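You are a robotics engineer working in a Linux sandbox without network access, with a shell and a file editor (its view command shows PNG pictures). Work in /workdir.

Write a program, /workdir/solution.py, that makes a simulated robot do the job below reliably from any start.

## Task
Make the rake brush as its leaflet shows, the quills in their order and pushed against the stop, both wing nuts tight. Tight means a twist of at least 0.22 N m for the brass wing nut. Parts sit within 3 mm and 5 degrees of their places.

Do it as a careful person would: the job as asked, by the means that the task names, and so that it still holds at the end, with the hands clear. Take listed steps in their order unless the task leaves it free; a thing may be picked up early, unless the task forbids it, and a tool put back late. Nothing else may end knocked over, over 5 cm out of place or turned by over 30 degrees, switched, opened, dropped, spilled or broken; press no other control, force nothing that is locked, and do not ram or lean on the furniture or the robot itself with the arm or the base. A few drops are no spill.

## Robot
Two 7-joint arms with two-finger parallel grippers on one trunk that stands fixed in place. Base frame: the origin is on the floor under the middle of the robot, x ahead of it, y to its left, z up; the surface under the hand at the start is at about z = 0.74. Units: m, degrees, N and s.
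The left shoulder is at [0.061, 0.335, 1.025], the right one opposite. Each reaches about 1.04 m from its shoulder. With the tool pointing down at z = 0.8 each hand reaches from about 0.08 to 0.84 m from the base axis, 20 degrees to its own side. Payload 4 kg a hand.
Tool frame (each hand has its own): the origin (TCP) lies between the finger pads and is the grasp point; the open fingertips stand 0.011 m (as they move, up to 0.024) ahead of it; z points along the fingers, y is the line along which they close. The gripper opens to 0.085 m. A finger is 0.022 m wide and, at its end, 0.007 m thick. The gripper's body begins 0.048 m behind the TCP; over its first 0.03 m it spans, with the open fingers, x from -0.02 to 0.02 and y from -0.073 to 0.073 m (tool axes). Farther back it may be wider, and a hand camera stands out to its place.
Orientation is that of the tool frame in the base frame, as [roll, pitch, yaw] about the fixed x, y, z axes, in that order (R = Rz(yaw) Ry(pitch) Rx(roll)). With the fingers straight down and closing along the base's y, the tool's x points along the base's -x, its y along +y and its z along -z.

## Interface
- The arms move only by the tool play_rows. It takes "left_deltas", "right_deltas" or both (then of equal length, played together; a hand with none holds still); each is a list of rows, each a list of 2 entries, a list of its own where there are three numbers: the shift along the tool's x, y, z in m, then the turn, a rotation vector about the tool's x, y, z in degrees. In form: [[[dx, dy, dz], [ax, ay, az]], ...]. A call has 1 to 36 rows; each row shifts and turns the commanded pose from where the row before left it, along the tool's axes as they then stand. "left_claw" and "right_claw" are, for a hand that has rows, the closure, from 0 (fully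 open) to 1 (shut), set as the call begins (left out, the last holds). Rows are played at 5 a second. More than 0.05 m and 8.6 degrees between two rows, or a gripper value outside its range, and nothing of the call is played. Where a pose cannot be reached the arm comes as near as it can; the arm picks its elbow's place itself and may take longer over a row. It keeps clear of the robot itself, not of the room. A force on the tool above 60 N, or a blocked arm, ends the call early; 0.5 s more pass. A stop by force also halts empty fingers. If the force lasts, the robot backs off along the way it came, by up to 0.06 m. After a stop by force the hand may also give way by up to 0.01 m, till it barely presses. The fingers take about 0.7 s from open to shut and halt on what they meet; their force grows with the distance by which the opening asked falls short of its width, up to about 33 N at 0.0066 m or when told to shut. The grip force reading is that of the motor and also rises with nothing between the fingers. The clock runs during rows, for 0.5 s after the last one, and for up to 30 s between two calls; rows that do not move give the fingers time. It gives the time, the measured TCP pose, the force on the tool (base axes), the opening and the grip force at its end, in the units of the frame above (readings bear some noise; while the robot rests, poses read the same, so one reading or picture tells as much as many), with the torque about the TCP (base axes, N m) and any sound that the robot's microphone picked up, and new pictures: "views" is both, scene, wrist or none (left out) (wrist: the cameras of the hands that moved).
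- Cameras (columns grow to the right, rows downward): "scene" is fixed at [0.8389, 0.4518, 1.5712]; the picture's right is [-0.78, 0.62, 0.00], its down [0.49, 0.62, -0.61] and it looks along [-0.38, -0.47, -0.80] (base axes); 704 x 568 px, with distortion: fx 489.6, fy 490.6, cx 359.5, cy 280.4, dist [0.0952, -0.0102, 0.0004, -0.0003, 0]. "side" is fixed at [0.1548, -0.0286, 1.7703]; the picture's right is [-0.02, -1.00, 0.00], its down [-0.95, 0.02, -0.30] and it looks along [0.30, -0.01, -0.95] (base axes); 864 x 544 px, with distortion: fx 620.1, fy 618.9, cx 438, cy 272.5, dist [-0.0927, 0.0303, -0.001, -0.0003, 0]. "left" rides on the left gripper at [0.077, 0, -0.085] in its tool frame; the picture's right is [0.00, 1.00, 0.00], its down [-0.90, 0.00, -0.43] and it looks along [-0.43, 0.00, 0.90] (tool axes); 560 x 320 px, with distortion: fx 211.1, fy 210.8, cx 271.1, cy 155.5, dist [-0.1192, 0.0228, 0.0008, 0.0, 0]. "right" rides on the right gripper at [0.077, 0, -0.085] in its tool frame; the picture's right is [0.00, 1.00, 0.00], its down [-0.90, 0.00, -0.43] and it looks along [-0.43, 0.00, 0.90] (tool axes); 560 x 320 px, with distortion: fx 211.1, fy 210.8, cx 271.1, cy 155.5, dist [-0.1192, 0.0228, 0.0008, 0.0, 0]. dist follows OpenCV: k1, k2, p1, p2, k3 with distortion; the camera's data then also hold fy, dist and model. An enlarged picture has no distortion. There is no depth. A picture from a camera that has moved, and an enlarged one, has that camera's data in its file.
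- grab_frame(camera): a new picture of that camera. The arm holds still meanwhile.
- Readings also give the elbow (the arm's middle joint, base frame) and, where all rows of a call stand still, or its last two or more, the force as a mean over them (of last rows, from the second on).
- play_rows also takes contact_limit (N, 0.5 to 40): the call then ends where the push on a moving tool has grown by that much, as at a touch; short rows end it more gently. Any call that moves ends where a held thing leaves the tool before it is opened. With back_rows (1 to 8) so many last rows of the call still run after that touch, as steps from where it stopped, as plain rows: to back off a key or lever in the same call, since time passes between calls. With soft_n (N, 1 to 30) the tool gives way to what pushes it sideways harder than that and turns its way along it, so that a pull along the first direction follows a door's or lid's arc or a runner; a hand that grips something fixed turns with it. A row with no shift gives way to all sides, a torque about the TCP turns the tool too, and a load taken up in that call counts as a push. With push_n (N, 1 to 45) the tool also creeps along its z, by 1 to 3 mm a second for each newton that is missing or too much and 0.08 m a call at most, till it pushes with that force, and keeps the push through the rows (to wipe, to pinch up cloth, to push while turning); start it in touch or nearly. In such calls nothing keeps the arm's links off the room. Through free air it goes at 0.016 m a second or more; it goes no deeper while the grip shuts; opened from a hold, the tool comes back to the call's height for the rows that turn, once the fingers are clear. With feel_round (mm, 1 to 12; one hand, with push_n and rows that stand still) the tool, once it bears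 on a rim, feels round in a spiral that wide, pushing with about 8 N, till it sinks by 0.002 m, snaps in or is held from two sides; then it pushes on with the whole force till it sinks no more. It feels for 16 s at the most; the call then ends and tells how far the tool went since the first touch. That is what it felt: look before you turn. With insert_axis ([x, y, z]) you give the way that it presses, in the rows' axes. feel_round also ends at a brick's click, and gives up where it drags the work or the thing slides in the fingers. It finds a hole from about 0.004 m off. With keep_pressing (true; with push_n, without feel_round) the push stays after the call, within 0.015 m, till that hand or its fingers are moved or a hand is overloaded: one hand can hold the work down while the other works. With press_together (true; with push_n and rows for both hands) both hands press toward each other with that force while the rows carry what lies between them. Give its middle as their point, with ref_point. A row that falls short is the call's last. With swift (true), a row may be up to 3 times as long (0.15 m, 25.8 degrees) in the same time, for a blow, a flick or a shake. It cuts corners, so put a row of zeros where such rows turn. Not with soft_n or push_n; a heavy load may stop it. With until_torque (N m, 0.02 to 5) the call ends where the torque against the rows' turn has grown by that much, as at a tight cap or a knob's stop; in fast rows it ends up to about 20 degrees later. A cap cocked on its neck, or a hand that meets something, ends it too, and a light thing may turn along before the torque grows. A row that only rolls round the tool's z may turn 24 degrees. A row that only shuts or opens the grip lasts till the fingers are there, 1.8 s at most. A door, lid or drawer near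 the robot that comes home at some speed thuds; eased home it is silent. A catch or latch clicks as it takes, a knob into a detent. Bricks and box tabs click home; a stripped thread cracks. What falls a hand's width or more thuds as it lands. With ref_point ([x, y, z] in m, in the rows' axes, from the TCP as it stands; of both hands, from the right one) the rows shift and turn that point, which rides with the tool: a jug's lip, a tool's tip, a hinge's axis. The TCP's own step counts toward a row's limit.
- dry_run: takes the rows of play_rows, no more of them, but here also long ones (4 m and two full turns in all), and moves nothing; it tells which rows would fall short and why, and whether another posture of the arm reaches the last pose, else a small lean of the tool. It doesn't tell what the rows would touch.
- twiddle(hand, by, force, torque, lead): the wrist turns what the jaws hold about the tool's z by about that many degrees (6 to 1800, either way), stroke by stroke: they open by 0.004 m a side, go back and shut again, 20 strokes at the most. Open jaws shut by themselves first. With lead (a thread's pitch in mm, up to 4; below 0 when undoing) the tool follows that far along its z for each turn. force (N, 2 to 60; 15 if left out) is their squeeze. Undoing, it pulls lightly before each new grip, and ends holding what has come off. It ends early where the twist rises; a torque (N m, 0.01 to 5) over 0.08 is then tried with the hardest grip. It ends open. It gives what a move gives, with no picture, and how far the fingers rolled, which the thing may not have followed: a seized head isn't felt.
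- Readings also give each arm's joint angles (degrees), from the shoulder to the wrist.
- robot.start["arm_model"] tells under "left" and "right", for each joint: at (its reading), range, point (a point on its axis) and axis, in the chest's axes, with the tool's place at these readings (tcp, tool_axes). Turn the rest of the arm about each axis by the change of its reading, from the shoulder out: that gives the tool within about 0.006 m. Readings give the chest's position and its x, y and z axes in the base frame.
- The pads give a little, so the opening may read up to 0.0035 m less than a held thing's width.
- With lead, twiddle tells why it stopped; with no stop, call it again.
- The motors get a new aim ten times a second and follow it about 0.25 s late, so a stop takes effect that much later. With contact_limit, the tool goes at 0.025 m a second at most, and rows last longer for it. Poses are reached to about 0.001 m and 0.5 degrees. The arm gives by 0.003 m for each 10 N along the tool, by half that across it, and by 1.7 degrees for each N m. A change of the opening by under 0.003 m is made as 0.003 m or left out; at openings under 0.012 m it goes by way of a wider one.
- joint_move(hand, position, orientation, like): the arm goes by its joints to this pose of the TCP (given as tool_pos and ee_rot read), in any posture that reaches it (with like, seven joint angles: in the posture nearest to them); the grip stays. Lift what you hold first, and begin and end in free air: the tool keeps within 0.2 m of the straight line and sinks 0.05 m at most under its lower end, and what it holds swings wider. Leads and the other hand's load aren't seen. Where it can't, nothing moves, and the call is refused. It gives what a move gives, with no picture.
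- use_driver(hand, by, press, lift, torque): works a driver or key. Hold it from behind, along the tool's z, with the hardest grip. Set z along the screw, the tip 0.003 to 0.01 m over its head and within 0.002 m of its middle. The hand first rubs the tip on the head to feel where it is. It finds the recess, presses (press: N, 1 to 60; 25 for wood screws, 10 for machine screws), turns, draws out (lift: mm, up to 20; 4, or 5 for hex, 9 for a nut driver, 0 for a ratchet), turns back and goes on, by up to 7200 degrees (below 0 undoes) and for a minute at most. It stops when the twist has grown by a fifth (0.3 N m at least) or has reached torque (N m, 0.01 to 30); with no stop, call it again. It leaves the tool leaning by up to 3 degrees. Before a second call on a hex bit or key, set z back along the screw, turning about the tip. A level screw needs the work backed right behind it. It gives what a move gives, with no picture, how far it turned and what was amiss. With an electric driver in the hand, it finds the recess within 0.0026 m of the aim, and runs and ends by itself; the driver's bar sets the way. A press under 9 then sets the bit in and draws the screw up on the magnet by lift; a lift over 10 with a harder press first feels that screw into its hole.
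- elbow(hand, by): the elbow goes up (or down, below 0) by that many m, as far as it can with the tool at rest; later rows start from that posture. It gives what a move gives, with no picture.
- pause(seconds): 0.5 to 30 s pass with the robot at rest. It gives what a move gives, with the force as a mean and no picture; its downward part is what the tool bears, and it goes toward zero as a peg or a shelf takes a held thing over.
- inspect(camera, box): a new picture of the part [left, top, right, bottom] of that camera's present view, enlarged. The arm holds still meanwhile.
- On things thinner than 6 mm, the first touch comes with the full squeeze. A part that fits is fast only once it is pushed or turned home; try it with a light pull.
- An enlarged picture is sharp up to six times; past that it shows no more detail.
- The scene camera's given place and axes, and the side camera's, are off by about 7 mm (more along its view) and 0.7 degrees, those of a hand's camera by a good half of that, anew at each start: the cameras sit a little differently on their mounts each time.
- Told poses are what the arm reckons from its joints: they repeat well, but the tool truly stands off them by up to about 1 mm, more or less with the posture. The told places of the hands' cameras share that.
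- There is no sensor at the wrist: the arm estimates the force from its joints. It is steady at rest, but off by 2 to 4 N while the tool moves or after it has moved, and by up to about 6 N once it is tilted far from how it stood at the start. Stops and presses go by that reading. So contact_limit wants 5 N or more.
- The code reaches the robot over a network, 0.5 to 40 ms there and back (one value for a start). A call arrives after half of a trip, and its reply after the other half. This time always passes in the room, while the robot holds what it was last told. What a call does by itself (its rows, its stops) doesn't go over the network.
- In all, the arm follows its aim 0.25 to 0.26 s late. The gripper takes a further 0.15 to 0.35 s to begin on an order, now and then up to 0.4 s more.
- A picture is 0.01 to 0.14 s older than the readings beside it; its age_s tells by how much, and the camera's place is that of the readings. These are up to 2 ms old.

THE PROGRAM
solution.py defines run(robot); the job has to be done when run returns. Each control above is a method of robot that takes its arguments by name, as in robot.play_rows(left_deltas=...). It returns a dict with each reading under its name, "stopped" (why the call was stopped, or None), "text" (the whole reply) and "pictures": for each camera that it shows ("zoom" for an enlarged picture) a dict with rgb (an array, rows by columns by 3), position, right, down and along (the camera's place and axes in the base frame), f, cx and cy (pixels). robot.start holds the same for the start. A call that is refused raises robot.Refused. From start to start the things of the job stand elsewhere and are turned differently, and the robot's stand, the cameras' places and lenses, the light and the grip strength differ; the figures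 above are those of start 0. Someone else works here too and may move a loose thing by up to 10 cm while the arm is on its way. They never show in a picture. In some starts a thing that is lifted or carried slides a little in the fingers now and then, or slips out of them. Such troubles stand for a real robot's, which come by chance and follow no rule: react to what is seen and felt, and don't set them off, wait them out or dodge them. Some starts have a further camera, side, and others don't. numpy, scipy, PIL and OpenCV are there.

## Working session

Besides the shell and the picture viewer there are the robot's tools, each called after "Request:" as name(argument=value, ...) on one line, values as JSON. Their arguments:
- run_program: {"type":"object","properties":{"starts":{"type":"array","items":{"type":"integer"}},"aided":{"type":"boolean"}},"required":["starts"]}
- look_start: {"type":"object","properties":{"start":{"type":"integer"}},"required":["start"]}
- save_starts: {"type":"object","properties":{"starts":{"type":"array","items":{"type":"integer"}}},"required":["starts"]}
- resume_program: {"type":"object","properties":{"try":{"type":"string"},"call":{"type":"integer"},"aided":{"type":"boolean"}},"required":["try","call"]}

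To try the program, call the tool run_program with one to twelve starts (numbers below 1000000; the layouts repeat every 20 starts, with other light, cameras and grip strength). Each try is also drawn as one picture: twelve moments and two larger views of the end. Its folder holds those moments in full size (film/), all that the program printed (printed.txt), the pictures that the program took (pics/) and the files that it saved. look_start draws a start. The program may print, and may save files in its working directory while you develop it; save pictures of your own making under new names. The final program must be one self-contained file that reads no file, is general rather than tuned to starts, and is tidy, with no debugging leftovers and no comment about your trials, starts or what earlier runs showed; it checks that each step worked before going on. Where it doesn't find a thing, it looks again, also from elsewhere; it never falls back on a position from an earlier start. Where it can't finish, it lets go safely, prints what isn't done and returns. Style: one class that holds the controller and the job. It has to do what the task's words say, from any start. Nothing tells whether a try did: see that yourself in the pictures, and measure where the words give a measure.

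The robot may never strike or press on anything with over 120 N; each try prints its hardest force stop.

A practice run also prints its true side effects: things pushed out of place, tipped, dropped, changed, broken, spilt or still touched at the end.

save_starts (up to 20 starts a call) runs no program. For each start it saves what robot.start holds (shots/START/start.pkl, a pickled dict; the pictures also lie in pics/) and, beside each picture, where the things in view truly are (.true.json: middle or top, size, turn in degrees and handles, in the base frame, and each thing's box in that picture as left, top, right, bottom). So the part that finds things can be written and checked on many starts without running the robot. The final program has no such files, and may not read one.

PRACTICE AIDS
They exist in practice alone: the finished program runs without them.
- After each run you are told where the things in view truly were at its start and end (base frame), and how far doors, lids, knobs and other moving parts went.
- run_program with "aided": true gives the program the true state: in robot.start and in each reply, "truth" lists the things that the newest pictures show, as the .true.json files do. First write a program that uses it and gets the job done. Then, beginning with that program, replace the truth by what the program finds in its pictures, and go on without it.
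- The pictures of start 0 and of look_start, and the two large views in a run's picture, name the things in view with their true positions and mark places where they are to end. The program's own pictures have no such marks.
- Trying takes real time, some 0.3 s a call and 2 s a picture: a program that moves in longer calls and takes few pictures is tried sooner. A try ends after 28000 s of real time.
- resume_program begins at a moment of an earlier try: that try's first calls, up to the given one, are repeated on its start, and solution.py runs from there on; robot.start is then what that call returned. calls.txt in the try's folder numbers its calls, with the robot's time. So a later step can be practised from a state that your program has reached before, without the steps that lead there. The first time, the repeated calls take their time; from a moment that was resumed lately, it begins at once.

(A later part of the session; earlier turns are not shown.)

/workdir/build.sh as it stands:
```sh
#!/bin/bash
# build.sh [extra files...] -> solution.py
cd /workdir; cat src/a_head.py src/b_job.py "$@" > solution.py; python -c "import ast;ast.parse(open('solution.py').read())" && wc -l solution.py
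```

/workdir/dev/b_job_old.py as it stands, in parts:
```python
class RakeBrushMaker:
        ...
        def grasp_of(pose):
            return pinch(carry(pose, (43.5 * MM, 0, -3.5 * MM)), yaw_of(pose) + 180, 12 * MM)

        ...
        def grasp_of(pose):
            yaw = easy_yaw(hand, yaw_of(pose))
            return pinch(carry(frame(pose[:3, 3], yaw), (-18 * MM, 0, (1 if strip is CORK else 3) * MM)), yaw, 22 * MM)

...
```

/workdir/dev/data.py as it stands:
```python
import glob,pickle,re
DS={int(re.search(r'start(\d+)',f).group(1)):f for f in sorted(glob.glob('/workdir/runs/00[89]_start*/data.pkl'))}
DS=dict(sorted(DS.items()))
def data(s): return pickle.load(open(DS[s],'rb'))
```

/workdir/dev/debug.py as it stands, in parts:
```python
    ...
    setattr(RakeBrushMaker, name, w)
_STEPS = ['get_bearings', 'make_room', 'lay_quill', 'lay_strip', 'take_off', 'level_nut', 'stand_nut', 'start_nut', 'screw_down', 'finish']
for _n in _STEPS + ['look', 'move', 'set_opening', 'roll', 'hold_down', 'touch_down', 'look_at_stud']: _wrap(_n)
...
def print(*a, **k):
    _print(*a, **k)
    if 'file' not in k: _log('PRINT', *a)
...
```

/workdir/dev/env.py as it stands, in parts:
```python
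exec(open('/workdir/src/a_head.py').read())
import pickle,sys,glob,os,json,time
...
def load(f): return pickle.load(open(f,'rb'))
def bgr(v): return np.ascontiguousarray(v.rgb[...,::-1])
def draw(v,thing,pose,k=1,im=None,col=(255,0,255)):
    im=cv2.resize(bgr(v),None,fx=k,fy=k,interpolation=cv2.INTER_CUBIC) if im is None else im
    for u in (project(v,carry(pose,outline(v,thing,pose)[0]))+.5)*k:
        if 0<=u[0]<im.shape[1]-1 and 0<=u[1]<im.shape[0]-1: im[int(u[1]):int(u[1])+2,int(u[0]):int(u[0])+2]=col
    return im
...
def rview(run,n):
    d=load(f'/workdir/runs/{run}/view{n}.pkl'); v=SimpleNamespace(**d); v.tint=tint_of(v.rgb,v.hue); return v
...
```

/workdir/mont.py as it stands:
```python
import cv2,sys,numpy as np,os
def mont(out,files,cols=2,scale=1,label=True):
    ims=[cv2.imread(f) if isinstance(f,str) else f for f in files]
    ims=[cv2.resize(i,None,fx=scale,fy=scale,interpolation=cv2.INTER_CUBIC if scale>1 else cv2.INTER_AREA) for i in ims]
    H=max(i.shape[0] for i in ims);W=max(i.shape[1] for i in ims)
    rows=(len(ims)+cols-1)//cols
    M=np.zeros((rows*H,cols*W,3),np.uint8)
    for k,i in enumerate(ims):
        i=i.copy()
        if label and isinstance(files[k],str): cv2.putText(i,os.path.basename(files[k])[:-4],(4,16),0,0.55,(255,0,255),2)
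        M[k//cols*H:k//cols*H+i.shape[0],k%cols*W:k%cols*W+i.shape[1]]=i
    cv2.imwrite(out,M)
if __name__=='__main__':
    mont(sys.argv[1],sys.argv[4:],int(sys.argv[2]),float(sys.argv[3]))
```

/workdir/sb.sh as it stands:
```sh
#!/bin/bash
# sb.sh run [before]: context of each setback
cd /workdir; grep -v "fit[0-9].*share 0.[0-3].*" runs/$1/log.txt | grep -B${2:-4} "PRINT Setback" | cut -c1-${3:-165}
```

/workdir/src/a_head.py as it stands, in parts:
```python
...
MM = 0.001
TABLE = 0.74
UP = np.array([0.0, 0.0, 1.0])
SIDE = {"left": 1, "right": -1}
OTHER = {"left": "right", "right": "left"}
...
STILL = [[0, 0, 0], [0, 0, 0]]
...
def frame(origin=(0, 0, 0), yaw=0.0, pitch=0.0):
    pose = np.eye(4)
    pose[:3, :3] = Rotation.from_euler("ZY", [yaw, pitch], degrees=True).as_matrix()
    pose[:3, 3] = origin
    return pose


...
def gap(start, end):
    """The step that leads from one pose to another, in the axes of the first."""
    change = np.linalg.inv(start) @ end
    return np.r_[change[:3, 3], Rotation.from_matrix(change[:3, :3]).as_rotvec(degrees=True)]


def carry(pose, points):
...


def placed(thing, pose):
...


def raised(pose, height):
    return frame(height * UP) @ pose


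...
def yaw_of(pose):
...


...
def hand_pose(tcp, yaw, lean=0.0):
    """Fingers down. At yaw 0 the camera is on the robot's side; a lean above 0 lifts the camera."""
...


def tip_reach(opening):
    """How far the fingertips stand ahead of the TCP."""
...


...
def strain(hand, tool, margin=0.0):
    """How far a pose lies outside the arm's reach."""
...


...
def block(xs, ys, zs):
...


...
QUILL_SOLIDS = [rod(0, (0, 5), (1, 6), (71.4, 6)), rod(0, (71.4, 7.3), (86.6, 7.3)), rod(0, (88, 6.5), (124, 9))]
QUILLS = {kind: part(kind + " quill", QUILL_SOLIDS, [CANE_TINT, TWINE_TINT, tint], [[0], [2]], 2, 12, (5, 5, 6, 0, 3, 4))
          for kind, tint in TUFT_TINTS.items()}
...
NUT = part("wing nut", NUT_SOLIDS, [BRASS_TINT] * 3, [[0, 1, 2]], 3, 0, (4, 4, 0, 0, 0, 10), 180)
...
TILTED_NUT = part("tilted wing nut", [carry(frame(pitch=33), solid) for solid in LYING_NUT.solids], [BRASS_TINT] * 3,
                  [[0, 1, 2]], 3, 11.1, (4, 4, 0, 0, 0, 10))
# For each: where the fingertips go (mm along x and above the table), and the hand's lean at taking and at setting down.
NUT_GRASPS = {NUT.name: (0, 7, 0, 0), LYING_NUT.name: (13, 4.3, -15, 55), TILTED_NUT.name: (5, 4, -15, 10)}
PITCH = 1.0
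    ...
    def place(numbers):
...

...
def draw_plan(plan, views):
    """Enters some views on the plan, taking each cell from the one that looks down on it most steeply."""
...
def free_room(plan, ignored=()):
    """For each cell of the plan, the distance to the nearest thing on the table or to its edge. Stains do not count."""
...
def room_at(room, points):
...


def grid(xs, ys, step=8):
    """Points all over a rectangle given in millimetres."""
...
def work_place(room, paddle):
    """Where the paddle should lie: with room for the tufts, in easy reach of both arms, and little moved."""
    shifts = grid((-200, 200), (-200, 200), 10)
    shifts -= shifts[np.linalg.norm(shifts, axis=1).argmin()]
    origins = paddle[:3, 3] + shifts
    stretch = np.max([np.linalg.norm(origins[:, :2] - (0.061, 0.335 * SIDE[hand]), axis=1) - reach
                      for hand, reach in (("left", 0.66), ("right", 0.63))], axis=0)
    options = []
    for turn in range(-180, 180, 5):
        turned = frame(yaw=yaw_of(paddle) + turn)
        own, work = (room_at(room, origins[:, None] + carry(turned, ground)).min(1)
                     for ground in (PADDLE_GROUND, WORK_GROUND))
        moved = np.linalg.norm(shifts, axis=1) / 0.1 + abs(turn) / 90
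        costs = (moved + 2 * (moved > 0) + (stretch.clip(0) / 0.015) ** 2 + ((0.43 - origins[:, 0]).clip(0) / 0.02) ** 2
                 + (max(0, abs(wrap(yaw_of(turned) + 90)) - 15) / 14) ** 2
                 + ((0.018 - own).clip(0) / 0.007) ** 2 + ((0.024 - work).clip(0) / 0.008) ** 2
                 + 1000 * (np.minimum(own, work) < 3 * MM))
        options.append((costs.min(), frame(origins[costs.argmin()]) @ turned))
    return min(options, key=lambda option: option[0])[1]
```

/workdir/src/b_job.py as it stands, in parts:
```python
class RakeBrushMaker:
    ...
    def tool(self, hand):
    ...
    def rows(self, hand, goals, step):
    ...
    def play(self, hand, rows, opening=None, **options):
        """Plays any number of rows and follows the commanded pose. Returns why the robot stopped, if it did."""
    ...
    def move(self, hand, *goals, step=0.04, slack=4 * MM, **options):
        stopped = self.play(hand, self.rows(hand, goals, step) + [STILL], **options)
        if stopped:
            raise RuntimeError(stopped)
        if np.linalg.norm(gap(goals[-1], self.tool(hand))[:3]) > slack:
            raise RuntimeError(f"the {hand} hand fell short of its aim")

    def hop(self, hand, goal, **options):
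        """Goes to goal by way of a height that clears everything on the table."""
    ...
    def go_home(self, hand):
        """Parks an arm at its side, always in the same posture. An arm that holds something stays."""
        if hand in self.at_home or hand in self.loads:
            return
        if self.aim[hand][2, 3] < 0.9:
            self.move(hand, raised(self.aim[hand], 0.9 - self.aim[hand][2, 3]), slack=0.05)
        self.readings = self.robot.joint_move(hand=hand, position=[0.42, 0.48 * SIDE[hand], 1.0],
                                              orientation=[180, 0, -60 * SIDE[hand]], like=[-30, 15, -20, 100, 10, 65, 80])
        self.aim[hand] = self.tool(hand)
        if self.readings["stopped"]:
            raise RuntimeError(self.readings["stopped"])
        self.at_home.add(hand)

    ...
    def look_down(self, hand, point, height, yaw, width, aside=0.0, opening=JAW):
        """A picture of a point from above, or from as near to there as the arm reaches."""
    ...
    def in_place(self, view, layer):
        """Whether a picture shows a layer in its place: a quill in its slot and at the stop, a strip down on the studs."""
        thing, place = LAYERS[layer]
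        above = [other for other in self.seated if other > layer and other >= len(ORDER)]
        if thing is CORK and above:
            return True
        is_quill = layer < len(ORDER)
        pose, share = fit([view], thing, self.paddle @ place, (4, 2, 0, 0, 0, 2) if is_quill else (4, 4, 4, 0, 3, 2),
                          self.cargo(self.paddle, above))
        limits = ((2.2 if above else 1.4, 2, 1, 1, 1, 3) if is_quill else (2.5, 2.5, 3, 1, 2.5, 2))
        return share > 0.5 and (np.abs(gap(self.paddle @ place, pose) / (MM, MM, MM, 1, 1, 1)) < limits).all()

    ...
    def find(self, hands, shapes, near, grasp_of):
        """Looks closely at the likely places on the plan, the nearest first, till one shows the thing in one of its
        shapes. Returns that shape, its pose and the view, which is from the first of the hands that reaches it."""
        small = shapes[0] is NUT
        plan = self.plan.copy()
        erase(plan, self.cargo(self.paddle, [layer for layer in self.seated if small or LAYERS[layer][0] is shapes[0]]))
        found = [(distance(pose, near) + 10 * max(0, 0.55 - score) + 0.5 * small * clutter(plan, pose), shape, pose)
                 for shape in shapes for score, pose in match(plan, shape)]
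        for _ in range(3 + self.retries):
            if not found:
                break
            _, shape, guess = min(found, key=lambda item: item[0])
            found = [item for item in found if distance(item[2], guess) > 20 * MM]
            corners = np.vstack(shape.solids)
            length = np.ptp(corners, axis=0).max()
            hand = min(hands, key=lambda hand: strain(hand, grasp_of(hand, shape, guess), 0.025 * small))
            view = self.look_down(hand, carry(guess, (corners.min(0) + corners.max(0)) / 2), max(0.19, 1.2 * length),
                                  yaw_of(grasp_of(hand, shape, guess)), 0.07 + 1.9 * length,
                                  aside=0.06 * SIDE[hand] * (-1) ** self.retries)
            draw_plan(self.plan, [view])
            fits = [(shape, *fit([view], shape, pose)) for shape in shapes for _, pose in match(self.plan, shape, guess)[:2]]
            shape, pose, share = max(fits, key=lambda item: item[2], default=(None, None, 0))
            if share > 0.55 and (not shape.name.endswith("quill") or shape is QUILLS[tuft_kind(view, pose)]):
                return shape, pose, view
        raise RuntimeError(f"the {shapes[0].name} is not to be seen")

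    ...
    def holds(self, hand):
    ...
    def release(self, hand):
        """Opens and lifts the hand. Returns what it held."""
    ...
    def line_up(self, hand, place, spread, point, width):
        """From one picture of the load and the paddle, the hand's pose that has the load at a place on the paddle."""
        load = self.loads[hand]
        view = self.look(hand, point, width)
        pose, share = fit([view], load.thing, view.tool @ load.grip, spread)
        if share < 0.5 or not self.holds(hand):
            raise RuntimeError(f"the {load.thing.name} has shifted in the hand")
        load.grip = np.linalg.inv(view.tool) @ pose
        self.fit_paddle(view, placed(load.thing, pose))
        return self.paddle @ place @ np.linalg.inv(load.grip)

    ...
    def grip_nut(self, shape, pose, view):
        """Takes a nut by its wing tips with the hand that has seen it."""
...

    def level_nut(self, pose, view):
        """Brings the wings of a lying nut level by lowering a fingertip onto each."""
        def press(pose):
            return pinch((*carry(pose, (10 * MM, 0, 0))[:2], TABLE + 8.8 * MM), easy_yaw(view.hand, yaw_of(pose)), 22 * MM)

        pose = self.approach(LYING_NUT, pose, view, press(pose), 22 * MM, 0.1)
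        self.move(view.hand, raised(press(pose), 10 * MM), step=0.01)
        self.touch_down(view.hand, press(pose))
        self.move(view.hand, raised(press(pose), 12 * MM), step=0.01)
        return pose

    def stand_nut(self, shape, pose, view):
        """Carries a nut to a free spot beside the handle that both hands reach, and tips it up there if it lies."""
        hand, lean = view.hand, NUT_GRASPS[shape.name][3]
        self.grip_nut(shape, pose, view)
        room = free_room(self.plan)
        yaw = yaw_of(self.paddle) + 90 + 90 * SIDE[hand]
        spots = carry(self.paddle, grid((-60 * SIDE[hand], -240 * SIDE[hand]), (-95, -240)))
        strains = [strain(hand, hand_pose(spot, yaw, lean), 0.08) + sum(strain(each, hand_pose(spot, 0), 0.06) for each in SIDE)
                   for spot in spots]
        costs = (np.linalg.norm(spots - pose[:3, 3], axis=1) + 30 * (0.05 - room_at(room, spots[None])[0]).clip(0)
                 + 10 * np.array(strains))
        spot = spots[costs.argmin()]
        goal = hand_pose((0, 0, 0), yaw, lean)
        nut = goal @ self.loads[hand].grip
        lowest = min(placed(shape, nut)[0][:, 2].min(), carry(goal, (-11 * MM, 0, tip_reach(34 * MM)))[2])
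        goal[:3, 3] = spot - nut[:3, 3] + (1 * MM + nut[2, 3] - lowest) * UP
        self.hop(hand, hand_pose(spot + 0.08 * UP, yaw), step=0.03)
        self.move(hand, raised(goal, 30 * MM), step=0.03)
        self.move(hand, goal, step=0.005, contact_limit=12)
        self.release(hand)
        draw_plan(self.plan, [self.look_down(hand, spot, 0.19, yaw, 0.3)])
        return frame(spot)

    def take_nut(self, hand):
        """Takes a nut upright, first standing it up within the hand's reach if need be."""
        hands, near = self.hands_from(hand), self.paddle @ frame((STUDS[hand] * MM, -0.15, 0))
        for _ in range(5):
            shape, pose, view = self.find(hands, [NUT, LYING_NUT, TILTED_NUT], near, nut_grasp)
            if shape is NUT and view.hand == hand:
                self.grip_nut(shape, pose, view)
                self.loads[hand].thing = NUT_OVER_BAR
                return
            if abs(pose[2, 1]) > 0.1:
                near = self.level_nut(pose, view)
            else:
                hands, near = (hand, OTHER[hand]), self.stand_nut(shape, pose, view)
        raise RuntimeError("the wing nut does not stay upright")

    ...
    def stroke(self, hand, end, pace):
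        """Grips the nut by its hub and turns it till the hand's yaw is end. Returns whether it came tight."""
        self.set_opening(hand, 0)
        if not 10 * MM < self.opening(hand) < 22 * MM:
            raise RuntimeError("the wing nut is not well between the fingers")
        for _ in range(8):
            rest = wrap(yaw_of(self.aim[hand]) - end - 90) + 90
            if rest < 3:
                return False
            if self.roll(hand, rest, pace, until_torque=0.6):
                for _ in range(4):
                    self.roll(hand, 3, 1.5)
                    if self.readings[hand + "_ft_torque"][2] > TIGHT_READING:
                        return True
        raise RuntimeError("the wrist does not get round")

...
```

```bash
cd /workdir && sed -n "/^\[243\]/,/^\[244\]/p" runs/024_start30/text.txt | grep -v "^right\|chest" | cut -c1-220;  sed -n "/^\[197\]/,/^\[198\]/p" runs/024_start23/text.txt | grep  "^right.*\(joint\|reach\)" | cut -c1-220; grep -h "move .* miss" runs/024_start*/log.txt | awk '{d=sqrt($5^2+$6^2+$7^2); if(d>3.2) print $0}' | wc -l;  ./sb.sh 024_start26 6; ./sb.sh 024_start35 8; tail -n +1 runs/024_start7/log.txt | grep -B14 -m1 "PRINT Not" | cut -c1-160
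```

```text
[243] play_rows {'left_deltas': 20, 'left_claw': 1.0} 
 clock: 453.1
left_tool_pos: [0.5401, -0.0188, 0.8387]
left_ee_rot: [-180.0, -35.0, -69.1]
left_force: [-1.6, -0.2, 1.1]
left_ft_torque: [0.13, -0.04, 0.03]
left_opening: 0.0
left_grasp_force: 16.9
left_joint angles: [2.4, 45.4, -32.9, 103.1, -11.2, 11.6, 57.9]
left_elbow: [0.3569, 0.3239, 1.3232]
left joints allow a turn about the tool's z of: [190.0, -290.0]
[244] play_rows {'left_deltas': 17, 'left_claw': 0.0} 
right_joint angles: [-3.8, 14.4, -24.0, 144.9, -15.4, 13.2, -119.5]
right hand out of reach, approached as far as the arm can: row 24 (row 24: joint 4 at its end (1 is at the shoulder); short by 0.002 m and 6.0 degrees)
right joints allow a turn about the tool's z of: [60.0, -360.0]
54
[42] == lay_quill 0
[45] fit006 pine quill views [45] share 0.97 d -1.1 -1.5 -1.3 0.0 0.1 1.0 at 506.7 -194.8 10.7 yaw -95.0 lean -0.1 roll 0.0
[47] fit007 pine quill views [45, 47] share 0.89 d 0.6 0.9 1.8 -0.0 -1.5 0.1 at 507.5 -195.5 12.4 yaw -94.9 lean 1.4 roll -0.0
[48] move right miss 0.6 -0.0 0.1 0.0 -0.0 -0.1 F -1.2 -1.2 0.2 j 13 41 2 105 -3 34 -104
[49] opening right 0.0 -> 11.7
[50] STOP play_rows stopped in row 4 (right hand): the held thing left the tool; the commanded pose is now the measured one
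[50] PRINT Setback: stopped in row 4 (right hand): the held thing left the tool; the commanded pose is now the measured one
[128] fit055 flax quill views [128] share 0.92 d 0.6 0.4 0.0 0.0 0.0 0.2 at 475.5 -39.7 16.0 yaw 12.1 lean 0.0 roll 0.0
[128] fit056 pine quill views [128] share 0.96 d 0.3 0.0 0.0 0.0 0.0 -0.3 at 469.9 -14.7 16.0 yaw 11.7 lean 0.0 roll 0.0
[128] == lay_quill 6
[130] fit057 pine quill views [130] share 0.95 d 0.4 -1.6 -2.4 -0.0 0.5 0.5 at 504.4 -270.3 9.6 yaw -91.5 lean -0.5 roll 0.0
[132] fit058 pine quill views [130, 132] share 0.91 d 0.1 0.8 1.5 0.0 -2.2 0.5 at 505.2 -270.4 11.1 yaw -91.0 lean 1.7 roll -0.0
[133] move right miss 0.2 -0.4 0.1 -0.1 -0.0 0.2 F -0.2 0.1 0.8 j 2 40 1 106 -1 34 -92
[134] opening right 0.0 -> 11.7
[136] fit059 pine quill views [136] share 0.42 d -1.9 0.1 0.0 0.0 0.0 0.0 at 499.7 -167.5 38.0 yaw 11.9 lean 0.1 roll 0.1
[136] PRINT Setback: the pine quill has shifted in the hand
--
[184] fit096 flax quill views [184] share 0.91 d 0.6 0.7 0.0 0.0 0.0 -0.1 at 476.8 -40.3 16.0 yaw 11.4 lean 0.0 roll 0.0
[184] fit097 pine quill views [184] share 0.85 d 0.3 0.4 0.0 0.0 0.0 -0.3 at 471.4 -15.2 16.0 yaw 11.3 lean 0.0 roll 0.0
[184] == lay_strip 8
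[186] fit098 red clamp bar views [186] share 0.99 d 1.1 0.6 1.9 -0.0 1.4 -0.6 at 482.7 205.1 5.9 yaw 27.4 lean -1.4 roll -0.0
[188] fit099 red clamp bar views [186, 188] share 0.99 d 0.9 -1.2 3.6 0.0 2.0 0.4 at 484.2 204.4 9.4 yaw 27.8 lean -3.4 roll 0.0
[189] move left miss -0.1 0.3 -0.5 0.1 0.1 -0.1 F 1.3 0.2 2.0 j 26 42 17 105 -19 37 -26
[190] opening left 0.0 -> 22.0
[191] STOP play_rows stopped in row 5 (left hand): the held thing left the tool; the commanded pose is now the measured one
[191] PRINT Setback: stopped in row 5 (left hand): the held thing left the tool; the commanded pose is now the measured one
[400] fit177 wing nut views [400] share 0.89 d 0.1 0.1 -3.1 0.0 0.0 -29.3 at 560.3 -143.1 39.4 yaw 17.8 lean 0.0 roll 0.0
[400] fit178 wing nut views [400] share 0.29 d 0.1 0.0 -3.2 0.0 0.0 11.0 at 560.3 -143.2 39.3 yaw 88.0 lean 0.0 roll 0.0
[400] levels {'left': np.float64(38.99116335888508), 'right': np.float64(39.341509696918855)}
[402] fit179 paddle views [402] share 0.97 d -0.2 0.3 0.0 0.0 0.0 0.2 at 531.2 -47.3 0.0 yaw -72.7 lean 0.0 roll 0.0
[402] fit180 red clamp bar views [402] share 1.00 d -0.0 -0.2 3.0 0.0 -0.0 0.2 at 531.1 -47.4 31.0 yaw -72.5 lean 0.0 roll -0.0
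[402] fit181 cork strip views [402] share 0.15 d -0.0 1.1 0.0 0.0 -0.0 0.6 at 532.2 -47.0 22.0 yaw -72.1 lean 0.0 roll -0.0
[402] fit182 pine quill views [402] share 0.60 d -0.1 -0.3 0.0 0.0 0.0 0.0 at 524.5 -131.5 16.0 yaw 17.3 lean 0.0 roll 0.0
[402] fit183 flax quill views [402] share 0.62 d -0.2 -0.1 0.0 0.0 0.0 0.1 at 516.7 -106.4 16.0 yaw 17.4 lean 0.0 roll 0.0
[402] fit184 iris quill views [402] share 0.66 d 0.1 0.0 0.0 0.0 0.0 -0.2 at 509.1 -81.5 16.0 yaw 17.1 lean 0.0 roll 0.0
[402] fit185 coconut quill views [402] share 0.66 d 0.4 -0.4 0.0 0.0 0.0 0.3 at 501.8 -56.9 16.0 yaw 17.6 lean 0.0 roll 0.0
[402] fit186 iris quill views [402] share 0.60 d 0.0 -0.2 0.0 0.0 0.0 -0.3 at 493.7 -32.0 16.0 yaw 17.0 lean 0.0 roll 0.0
[402] fit187 flax quill views [402] share 0.62 d 0.2 -0.3 0.0 0.0 0.0 0.0 at 486.2 -7.2 16.0 yaw 17.3 lean 0.0 roll 0.0
[402] fit188 pine quill views [402] share 0.67 d 0.2 0.1 0.0 0.0 0.0 -0.4 at 478.3 18.0 16.0 yaw 16.9 lean 0.0 roll 0.0
[402] == finish
[404] PRINT Not done: laying the cork strip; laying the red clamp bar
```

```bash
cd /workdir && grep -v "fit[0-9].*\(paddle\|quill\|clamp\)" runs/024_start5/log.txt | sed -n '/start_nut left/,/screw_down/p' | grep -v "share 0.[0-4]\|levels\|lean 0.0 roll 0.0$\|move " | head -60 | cut -c1-150; ./sb.sh 024_start5 3 | head -5
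```

```text
[199] == start_nut left
[201] fit111 lying wing nut views [201] share 0.97 d -1.0 2.2 0.0 -2.5 0.0 -0.2 at 336.2 90.4 7.0 yaw -30.2 lean 0.0 roll -2.5
[201] == stand_nut lying wing nut
[203] PRINT Setback: the lying wing nut is not where it was
[203] == get_bearings
[222] == start_nut left
[226] fit141 lying wing nut views [226] share 0.98 d -0.2 -2.1 0.0 8.5 0.0 -2.3 at 386.8 50.2 7.0 yaw -32.3 lean -0.2 roll 8.5
[226] == level_nut
[228] fit143 lying wing nut views [226, 228] share 0.98 d 0.0 0.4 0.3 0.9 0.0 -0.3 at 387.0 50.5 7.3 yaw -32.6 lean -0.2 roll 9.4
[230] touch left miss 0.3 -0.6 -0.1 0.2 0.0 0.2 F 0.7 1.1 1.0
[233] fit145 lying wing nut views [233] share 0.99 d -1.1 -2.3 0.0 18.6 0.0 -2.3 at 385.9 48.6 7.0 yaw -32.4 lean -0.4 roll 18.6
[233] == level_nut
[235] fit147 lying wing nut views [233, 235] share 0.98 d -0.1 0.9 1.0 1.4 0.0 -0.3 at 386.2 49.1 8.2 yaw -32.7 lean -0.5 roll 19.9
[237] touch left miss 0.1 0.1 0.3 -0.1 0.1 -0.0 F -0.6 0.6 0.0
[240] fit149 lying wing nut views [240] share 0.99 d -1.2 -2.0 0.0 18.7 0.0 -2.5 at 386.0 48.8 7.0 yaw -32.6 lean -0.4 roll 18.7
[240] == level_nut
[242] fit151 lying wing nut views [240, 242] share 0.99 d -0.1 0.5 0.6 0.9 -0.0 -0.2 at 386.0 49.1 7.8 yaw -32.8 lean -0.5 roll 19.6
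[244] touch left miss 0.3 0.0 0.2 0.1 0.0 0.3 F -0.4 -0.5 0.3
[247] fit153 lying wing nut views [247] share 0.99 d -1.2 -2.2 0.0 18.8 0.0 -2.5 at 385.9 48.7 7.0 yaw -32.6 lean -0.4 roll 18.8
[247] == level_nut
[249] fit155 lying wing nut views [247, 249] share 0.98 d -0.0 0.7 0.8 1.1 0.0 -0.2 at 386.1 49.1 8.0 yaw -32.8 lean -0.5 roll 19.9
[251] touch left miss -0.2 -0.4 0.1 0.0 0.1 -0.0 F 0.4 0.8 -1.8
[254] fit157 lying wing nut views [254] share 0.98 d -0.7 0.1 0.0 18.7 0.0 -2.6 at 385.4 48.4 7.0 yaw -32.7 lean -0.4 roll 18.7
[254] == level_nut
[256] fit159 lying wing nut views [254, 256] share 0.99 d -0.0 0.7 0.5 1.1 -0.0 -0.3 at 385.7 48.8 7.7 yaw -33.0 lean -0.5 roll 19.8
[258] touch left miss 0.3 -0.5 0.1 -0.1 0.1 -0.1 F -0.1 0.8 0.1
[259] PRINT Setback: the wing nut does not stay upright
[259] == get_bearings
[278] == start_nut left
[280] fit188 lying wing nut views [280] share 0.98 d -1.4 -0.8 0.0 -10.8 0.0 -1.9 at 386.4 50.0 7.0 yaw -31.9 lean 0.2 roll -10.8
[280] fit189 lying wing nut views [280] share 0.98 d -0.4 -2.6 0.0 -10.8 -0.0 -1.9 at 386.4 50.0 7.0 yaw -32.0 lean 0.2 roll -10.8
[280] == level_nut
[282] fit191 lying wing nut views [280, 282] share 0.98 d 0.0 0.2 1.6 -9.5 -0.0 0.1 at 386.7 50.4 8.5 yaw -31.8 lean 0.1 roll -20.3
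[284] touch right miss 0.2 -0.3 0.1 -0.0 0.1 0.2 F -0.4 0.9 1.2
[287] fit193 lying wing nut views [287] share 0.98 d -0.5 -1.8 0.0 -9.5 0.0 -1.8 at 386.6 50.7 7.0 yaw -31.8 lean 0.1 roll -9.5
[287] == level_nut
[289] fit195 lying wing nut views [287, 289] share 0.95 d 0.0 0.2 1.4 -10.8 -0.0 0.2 at 386.9 51.1 8.4 yaw -31.6 lean 0.1 roll -20.3
[291] touch right miss 0.1 0.2 -0.0 0.0 -0.0 -0.2 F -0.4 1.5 2.5
[294] fit197 lying wing nut views [294] share 0.99 d -1.1 -0.6 0.0 18.7 0.0 -2.0 at 384.8 48.0 7.0 yaw -32.0 lean -0.3 roll 18.7
[294] == level_nut
[296] fit199 lying wing nut views [294, 296] share 0.96 d 0.0 0.9 0.8 0.9 0.0 -0.4 at 385.1 48.5 8.1 yaw -32.5 lean -0.5 roll 19.6
[298] touch right miss 0.5 -0.5 0.1 -0.1 0.1 -0.0 F -0.8 0.7 1.6
[301] fit201 lying wing nut views [301] share 1.00 d -1.0 -0.5 0.0 18.8 -0.0 -2.1 at 384.9 48.1 7.0 yaw -32.2 lean -0.3 roll 18.8
[301] == level_nut
[303] fit203 lying wing nut views [301, 303] share 0.97 d 0.0 0.7 0.7 0.8 0.0 -0.3 at 385.1 48.4 7.9 yaw -32.5 lean -0.4 roll 19.6
[305] touch right miss 0.4 -0.3 -0.0 0.1 -0.1 -0.2 F 1.3 0.1 0.4
[308] fit205 lying wing nut views [308] share 0.98 d -0.5 -0.7 0.0 -8.0 -0.0 -1.3 at 387.2 51.7 7.0 yaw -31.3 lean 0.1 roll -8.0
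[308] == level_nut
[310] fit207 lying wing nut views [308, 310] share 0.95 d 0.1 0.3 1.6 -12.4 -0.0 0.1 at 387.5 52.1 8.6 yaw -31.2 lean 0.1 roll -20.5
[312] touch right miss -0.4 0.2 -0.0 -0.1 0.1 0.2 F -0.5 -0.2 0.4
[313] PRINT Setback: the wing nut does not stay upright
[313] == get_bearings
[334] == start_nut left
[336] fit234 lying wing nut views [336] share 0.99 d -0.3 2.6 0.0 3.6 0.0 -0.4 at 387.0 52.3 7.0 yaw -30.4 lean -0.0 roll 3.6
[336] == stand_nut lying wing nut
[338] fit236 lying wing nut views [336, 338] share 0.98 d 0.1 -0.6 1.0 0.2 0.0 0.5 at 386.8 51.7 8.0 yaw -29.9 lean 0.0 roll 3.8
[340] opening right 0.0 -> 34.0
[344] opening right 46.0 -> 46.5
[355] opening left 0.0 -> 34.0
[357] STOP play_rows stopped in row 9 (left hand): the force on the tool changed by as much as was asked; the commanded pose now lies on the row's lin
[91] move right miss 0.1 -0.0 -0.4 -0.0 0.2 0.1 F -0.7 1.9 1.3 j 13 48 3 86 -3 46 -98
[92] opening right 0.0 -> 11.5
[94] fit029 coconut quill views [94] share 0.47 d -0.4 -0.8 0.0 -0.0 0.0 -0.4 at 465.4 -44.7 37.1 yaw -14.6 lean 0.1 roll 0.1
[94] PRINT Setback: the coconut quill has shifted in the hand
--
```

```bash
cd /workdir && for s in 4 8; do echo "== $s"; grep "DROP\|truth\|== stand\|PRINT\|opening .* 0.0 ->\|tilted.*share \(0.[6-9]\|1\)" runs/024_start$s/log.txt | cut -c1-130 | head -60; done; python - <<'P'
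exec(open('/workdir/dev/env.py').read())
for r,n in (('024_start5',94),('024_start35',136)):
    F=load(f'runs/{r}/fits.pkl'); f=[f for f in F if f[0]==[n]][0]; v=rview(r,n)
    cv2.imwrite(f'v/a{n}.png',draw(v,QUILLS[f[1].split()[0]],f[5],1))
    cv2.imwrite(f'v/b{n}.png',bgr(v))
P
python mont.py v/m.png 2 1.2 v/a94.png v/b94.png v/a136.png v/b136.png
```

```text
== 4
[30] fit006 tilted wing nut views [30] share 0.69 d -0.2 4.0 0.0 0.0 0.0 -0.5 at 346.9 134.7 11.1 yaw -50.5 lean 0.0 roll 0.0
[30] == stand_nut lying wing nut
[34] opening left 0.0 -> 34.0
[47] opening left 0.0 -> 34.0
[48] DROP 0
[52]    truth [0.523, 0.11, 0.747] 176.0 90 [0.735, 0.759]
[52]    truth [0.426, -0.144, 0.749] -36.0 0 [0.74, 0.758]
[59] opening right 0.0 -> 34.0
[60] DROP 1
[64]    truth [0.523, 0.11, 0.747] 176.0 90 [0.735, 0.759]
[64]    truth [0.407, -0.168, 0.746] -86.0 124 [0.736, 0.757]
[100] PRINT Setback 2 the wing nut does not stay upright
[133] == stand_nut lying wing nut
[137] opening left 0.0 -> 34.0
[150] opening left 0.0 -> 34.0
[151] DROP 2
[155]    truth [0.492, 0.084, 0.749] 52.0 0 [0.74, 0.758]
[155]    truth [0.407, -0.168, 0.746] -86.0 124 [0.736, 0.757]
[158] fit063 tilted wing nut views [158] share 1.00 d 0.4 0.0 0.0 0.0 0.0 -6.1 at 415.6 -166.1 11.1 yaw -176.1 lean 0.0 roll 0.0
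[158] == stand_nut tilted wing nut
[160] fit064 tilted wing nut views [158, 160] share 0.98 d -0.1 0.5 1.7 0.0 0.0 0.2 at 415.7 -166.6 12.8 yaw -176.0 lean 0.0 roll 
[162] opening right 0.0 -> 12.0
[162] PRINT Setback 3 the tilted wing nut is not well between the fingers
[181] opening right 0.0 -> 34.0
[182] DROP 3
[186]    truth [0.437, -0.155, 0.749] 140.0 0 [0.74, 0.758]
[186]    truth [0.412, -0.169, 0.747] -87.0 90 [0.735, 0.759]
[195] opening left 0.0 -> 34.0
[196] DROP 4
[200]    truth [0.497, 0.124, 0.747] 116.0 90 [0.735, 0.759]
[200]    truth [0.412, -0.169, 0.747] -87.0 90 [0.735, 0.759]
[236] PRINT Setback 5 the wing nut does not stay upright
[257] fit110 tilted wing nut views [257] share 0.60 d -0.3 -5.5 0.0 0.0 0.0 5.5 at 491.6 116.8 11.1 yaw 25.5 lean 0.0 roll 0.0
[283] PRINT Setback 5 the wing nut does not stay upright
[328] PRINT Setback 5 the wing nut does not stay upright
[373] PRINT Setback 5 the wing nut does not stay upright
[383] PRINT Not done: laying the pine quill; laying the flax quill; laying the iris quill; laying the coconut quill; laying the ir
== 8
[33] opening left 0.0 -> 24.1
[48] opening left 0.0 -> 33.9
[49] DROP 0
[53]    truth [0.46, 0.145, 0.747] -50.0 90 [0.735, 0.759]
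[53]    truth [0.304, 0.026, 0.749] -71.0 0 [0.74, 0.758]
[62] == stand_nut lying wing nut
[66] opening left 0.0 -> 33.9
[81] opening right 0.0 -> 33.9
[82] DROP 1
[86]    truth [0.461, -0.071, 0.747] -84.0 90 [0.736, 0.758]
[86]    truth [0.304, 0.026, 0.749] -71.0 0 [0.74, 0.758]
[110] == stand_nut lying wing nut
[114] opening left 0.0 -> 33.9
[127] opening left 0.0 -> 33.9
[128] DROP 2
[132]    truth [0.463, 0.121, 0.747] -123.0 90 [0.735, 0.759]
[132]    truth [0.304, 0.026, 0.749] -71.0 0 [0.74, 0.758]
[139] opening right 0.0 -> 33.9
[140] DROP 3
[144]    truth [0.463, 0.121, 0.747] -123.0 90 [0.735, 0.759]
[144]    truth [0.487, -0.125, 0.749] -115.0 0 [0.74, 0.758]
[180] PRINT Setback 4 the wing nut does not stay upright
[225] PRINT Setback 4 the wing nut does not stay upright
[269] PRINT Setback 4 the wing nut does not stay upright
[315] PRINT Setback 4 the wing nut does not stay upright
[327] PRINT Not done: laying the pine quill; laying the flax quill; laying the iris quill; laying the coconut quill; laying the ir
```

View /workdir/v/m.png

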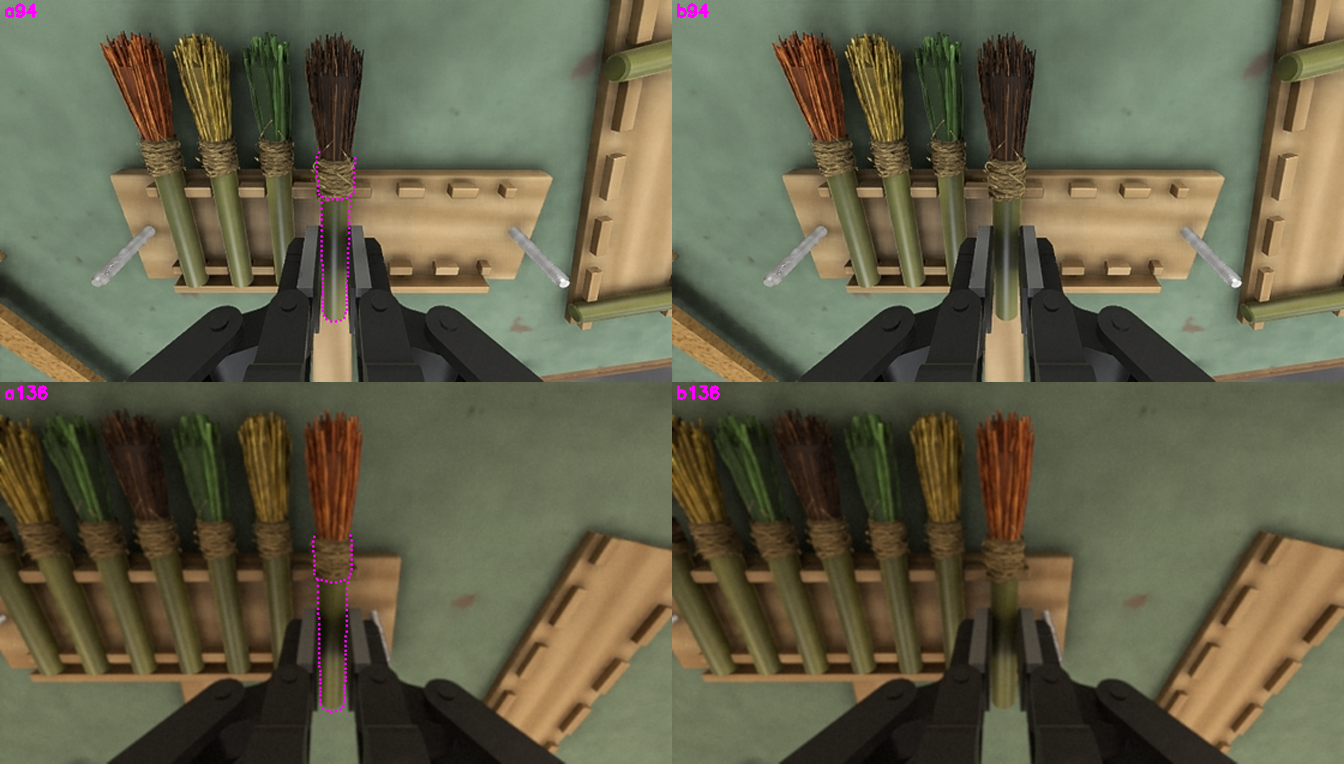

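```bash
cd /workdir && python - <<'P'
h=open('src/a_head.py').read()
h=h.replace("LYING_NUT.name: (13, 4.3, -15, 55), TILTED_NUT.name: (5, 4, -15, 10)}","LYING_NUT.name: (11, 1.6, -10, 57), TILTED_NUT.name: (6, 1.6, -10, 15)}")
h=h.replace('''    return min(options, key=lambda option: option[0])[1]
''','''    return min(options, key=lambda option: option[0])[1]


def nut_place(room, paddle, hand, nut, lean):
    """The hand's pose for setting a nut down: on a free spot that both arms reach, and clear of the brush."""
    options = []
    spots = carry(paddle, grid((-60 * SIDE[hand], -280 * SIDE[hand]), (-240, 40), 15))
    for spot, free in zip(spots, room_at(room, spots[None])[0]):
        reach = sum(strain(each, hand_pose(spot, 0), 0.06) for each in SIDE)
        for yaw in (60, 80, 100, 120):
            pose = hand_pose(spot, yaw * SIDE[hand], lean)
            body = carry(np.linalg.inv(paddle) @ pose, block((0,), (-75, 0, 75), (-40, -90, -140, -190))) / MM
            over_brush = (np.abs(body[:, 0]) < 125) & (np.abs(body[:, 1] - 35) < 70)
            options.append((np.linalg.norm(spot - nut[:3, 3]) + 30 * max(0, 0.05 - free) + over_brush.sum()
                            + 30 * (reach + strain(hand, raised(pose, 0.05), 0.05)), pose))
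    return min(options, key=lambda option: option[0])[1]
''')
open('src/a_head.py','w').write(h)
b=open('src/b_job.py').read()
def rep(a,c,n=1):
    global b
    assert b.count(a)>=1,a
    b=b.replace(a,c,n)
i=b.index('    def level_nut('); j=b.index('    def take_nut(')
b=b[:i]+'''    def stand_nut(self, shape, pose, view):
        """Carries a nut to a free spot and tips it up there if it lies. Returns that place."""
        hand = view.hand
        self.grip_nut(shape, pose, view)
        goal = nut_place(free_room(self.plan), self.paddle, hand, pose, NUT_GRASPS[shape.name][3])
        spot, nut = goal[:3, 3].copy(), goal @ self.loads[hand].grip
        lowest = min(placed(shape, nut)[0][:, 2].min(), carry(goal, (-11 * MM, 0, tip_reach(34 * MM)))[2])
        goal[:3, 3] += (*(spot - nut[:3, 3])[:2], TABLE + 1 * MM - lowest)
        self.hop(hand, hand_pose(spot + 0.08 * UP, yaw_of(goal)), step=0.03)
        self.move(hand, raised(goal, 30 * MM), step=0.03)
        self.move(hand, goal, step=0.005, contact_limit=12)
        self.release(hand)
        draw_plan(self.plan, [self.look_down(hand, spot, 0.19, yaw_of(goal), 0.3)])
        return frame(spot)

'''+b[j:]
rep('''            if abs(pose[2, 1]) > 0.1:
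                near = self.level_nut(pose, view)
            else:
                hands, near = (hand, OTHER[hand]), self.stand_nut(shape, pose, view)
''','''            hands, near = (hand, OTHER[hand]), self.stand_nut(shape, pose, view)
''')
rep("        for _ in range(5):\n            shape, pose, view = self.find(hands","        for _ in range(4):\n            shape, pose, view = self.find(hands")
rep('''        stopped = self.play(hand, self.rows(hand, goals, step) + [STILL], **options)
        if stopped:
            raise RuntimeError(stopped)
        if np.linalg.norm(gap(goals[-1], self.tool(hand))[:3]) > slack:
            raise RuntimeError(f"the {hand} hand fell short of its aim")
''','''        for way in (goals, goals[-1:]):
            stopped = self.play(hand, self.rows(hand, way, step) + [STILL], **options)
            if stopped:
                raise RuntimeError(stopped)
            if np.linalg.norm(gap(goals[-1], self.tool(hand))[:3]) < slack:
                return
        raise RuntimeError(f"the {hand} hand fell short of its aim")
''')
rep('''            self.move(hand, raised(self.aim[hand], 0.9 - self.aim[hand][2, 3]), slack=0.05)
''','''            upright = hand_pose((*self.aim[hand][:2, 3], 0.9), yaw_of(self.aim[hand]))
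            self.move(hand, raised(self.aim[hand], 20 * MM), upright, slack=0.05)
''')
rep('''        small = shapes[0] is NUT
''','''        def hand_for(shape, pose):
            return min(hands, key=lambda hand: strain(hand, grasp_of(hand, shape, pose), 0.025 * small))

        small = shapes[0] is NUT
''')
rep("            hand = min(hands, key=lambda hand: strain(hand, grasp_of(hand, shape, guess), 0.025 * small))\n","            hand = hand_for(shape, guess)\n")
rep('''                return shape, pose, view
        raise''','''                if hand_for(shape, pose) == hand:
                    return shape, pose, view
                hands, found = [OTHER[hand]], [(0, shape, pose)]
        raise''')
rep("        for _ in range(3 + self.retries):\n            if not found","        for _ in range(4 + self.retries):\n            if not found")
rep("if share < 0.5 or not self.holds(hand):\n            raise RuntimeError(f\"the {load.thing.name} has shifted","if share < (0.3 if load.thing.solids is QUILL_SOLIDS else 0.5) or not self.holds(hand):\n            raise RuntimeError(f\"the {load.thing.name} has shifted")
rep('not shape.name.endswith("quill") or shape is','shape.solids is not QUILL_SOLIDS or shape is')
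rep("else (2.5, 2.5, 3, 1, 2.5, 2))","else (2.5, 2.5, 6, 1, 2.5, 2))")
open('src/b_job.py','w').write(b)
d=open('dev/debug.py').read()
d=d.replace("'level_nut', ","")
open('dev/debug.py','w').write(d)
P
./build.sh dev/debug.py; python - <<'P'
exec(open('/workdir/dev/env.py').read())
# statistics of the fits
import collections
S=collections.defaultdict(list)
for r in sorted(glob.glob('runs/02[34]_*')):
    for vs,name,guess,a,k,pose,share in load(r+'/fits.pkl'):
        sp=a[0] if a else k.get('spread')
        key=(name.split()[-1] if 'quill' in name else name,len(vs),tuple(sp) if sp else None,len(a))
        S[key].append((share,*(gap(guess,pose)*(1e3,1e3,1e3,1,1,1))))
for k,v in S.items():
    v=np.array(v); g=v[v[:,0]>0.4]
    print(k,len(v),'share',np.percentile(v[:,0],[0,2,10,50]).round(2),'\n      min',g[:,1:].min(0).round(1),'max',g[:,1:].max(0).round(1))
P
```

```text
1188 solution.py
('paddle', 1, (10, 10, 5, 0, 0, 5), 3) 174 share [0.04 0.1  0.25 0.5 ] 
      min [ -8.   -9.9 -11.2   0.    0.   -4. ] max [12.9 10.2  4.2  0.   0.   2.3]
('quill', 1, None, 0) 102 share [0.91 0.93 0.94 0.96] 
      min [-2.4 -3.1 -4.1 -0.  -1.  -2.1] max [ 2.7  3.1 -0.6  0.   0.9  1.9]
('quill', 2, (5, 5, 6, 0, 3, 4), 0) 102 share [0.76 0.83 0.87 0.9 ] 
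      min [-0.9 -0.7 -1.6 -0.  -3.6 -1. ] max [1.4 1.7 3.8 0.  0.3 0.7]
('quill', 1, (4, 2, 0, 0, 0, 2), 1) 100 share [0.42 0.5  0.56 0.66] 
      min [-2.4 -1.6 -0.  -0.  -0.  -0.6] max [1.8 1.5 0.  0.  0.  0.8]
('paddle', 1, None, 0) 540 share [0.77 0.86 0.93 0.98] 
      min [-5.2 -2.8  0.   0.   0.  -3.6] max [4.3 4.5 0.  0.  0.  1.5]
('quill', 1, (4, 2, 0, 0, 0, 2), 2) 824 share [0.6  0.84 0.88 0.92] 
      min [-0.4 -1.1  0.   0.   0.  -1.1] max [1.2 1.1 0.  0.  0.  0.9]
('cork strip', 1, None, 0) 14 share [0.94 0.94 0.95 0.97] 
      min [-1.2 -0.9 -1.4 -0.  -0.6 -1.8] max [ 0.9  1.8 -0.3  0.   0.7  1.8]
('cork strip', 2, (5, 5, 10, 0, 4, 3), 0) 14 share [0.93 0.93 0.94 0.95] 
      min [-1.5 -0.8  0.2 -0.  -1.  -0.3] max [0.9 0.5 2.7 0.  0.9 0.1]
('cork strip', 1, (4, 2, 2, 0, 2, 2), 1) 28 share [0.83 0.84 0.85 0.9 ] 
      min [-3.  -1.5 -0.3 -0.  -0.3 -0.7] max [1.8 1.4 0.6 0.  0.6 0.4]
('cork strip', 1, (4, 4, 4, 0, 3, 2), 2) 16 share [0.15 0.3  0.67 0.8 ] 
      min [-0.7 -0.5  0.3 -0.   0.  -0.2] max [1.1 0.7 2.7 0.  0.8 0.2]
('red clamp bar', 1, None, 0) 15 share [0.99 0.99 0.99 1.  ] 
      min [-2.1 -2.5 -6.  -0.  -0.9 -1.9] max [2.8 2.2 7.  0.  1.6 2. ]
('red clamp bar', 2, (5, 5, 10, 0, 4, 3), 0) 15 share [0.98 0.98 0.98 1.  ] 
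      min [-1.9 -1.2  1.2 -0.  -1.3 -0.7] max [2.6 1.4 4.2 0.  3.2 0.4]
('red clamp bar', 1, (4, 2, 2, 0, 2, 2), 1) 28 share [0.98 0.98 0.98 1.  ] 
      min [-1.9 -1.6 -0.7 -0.  -0.2 -0.3] max [2.1 1.6 0.4 0.  0.9 0.3]
('red clamp bar', 1, (4, 4, 4, 0, 3, 2), 2) 45 share [0.99 0.99 1.   1.  ] 
      min [-1.3 -0.8 -0.6 -0.  -1.1 -0.3] max [0.9 0.5 3.  0.  0.5 0.2]
('wing nut', 1, None, 0) 1055 share [0.   0.   0.09 0.36] 
      min [ -1.5  -4.4  -4.4 -18.7  -0.  -49.2] max [ 1.8  5.5  3.3  2.2  0.  51.4]
('wing nut', 2, (4, 4, 5, 5, 0, 10), 0) 8 share [0.77 0.78 0.83 0.94] 
      min [ -0.4  -0.7  -0.2 -12.6  -0.   -0.8] max [0.3 0.5 0.  1.6 0.  1.1]
('wing nut', 2, (4, 4, 5, 0, 0, 10), 0) 37 share [0.67 0.7  0.76 0.88] 
      min [-0.4 -0.6  0.   0.   0.  -0.2] max [0.2 0.8 0.  0.  0.  0.3]
('wing nut', 1, (4, 4, 0, 0, 0, 6), 1) 54 share [0.67 0.71 0.86 0.96] 
      min [-4.7 -2.5 -0.  -0.  -0.  -2.2] max [2.6 1.6 0.  0.  0.  2.8]
('lying wing nut', 1, None, 0) 122 share [0.1  0.13 0.16 0.98] 
      min [ -1.5  -5.1   0.  -19.2  -0.  -13.7] max [ 1.8  4.6  0.  19.1  0.   8. ]
('tilted wing nut', 1, None, 0) 123 share [0.15 0.19 0.2  0.43] 
      min [ -2.5  -5.5   0.    0.    0.  -13.7] max [ 2.   4.8  0.   0.   0.  10.8]
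('lying wing nut', 2, (4, 4, 5, 8, 0, 10), 0) 85 share [0.   0.51 0.83 0.97] 
      min [ -0.2  -1.   -0.4 -13.9  -0.   -2. ] max [ 0.5  2.4  2.8 12.7  0.   1. ]
('tilted wing nut', 2, (4, 4, 5, 0, 0, 10), 0) 1 share [0.98 0.98 0.98 0.98] 
      min [-0.1  0.5  0.   0.   0.   0.2] max [-0.1  0.5  0.   0.   0.   0.2]
```

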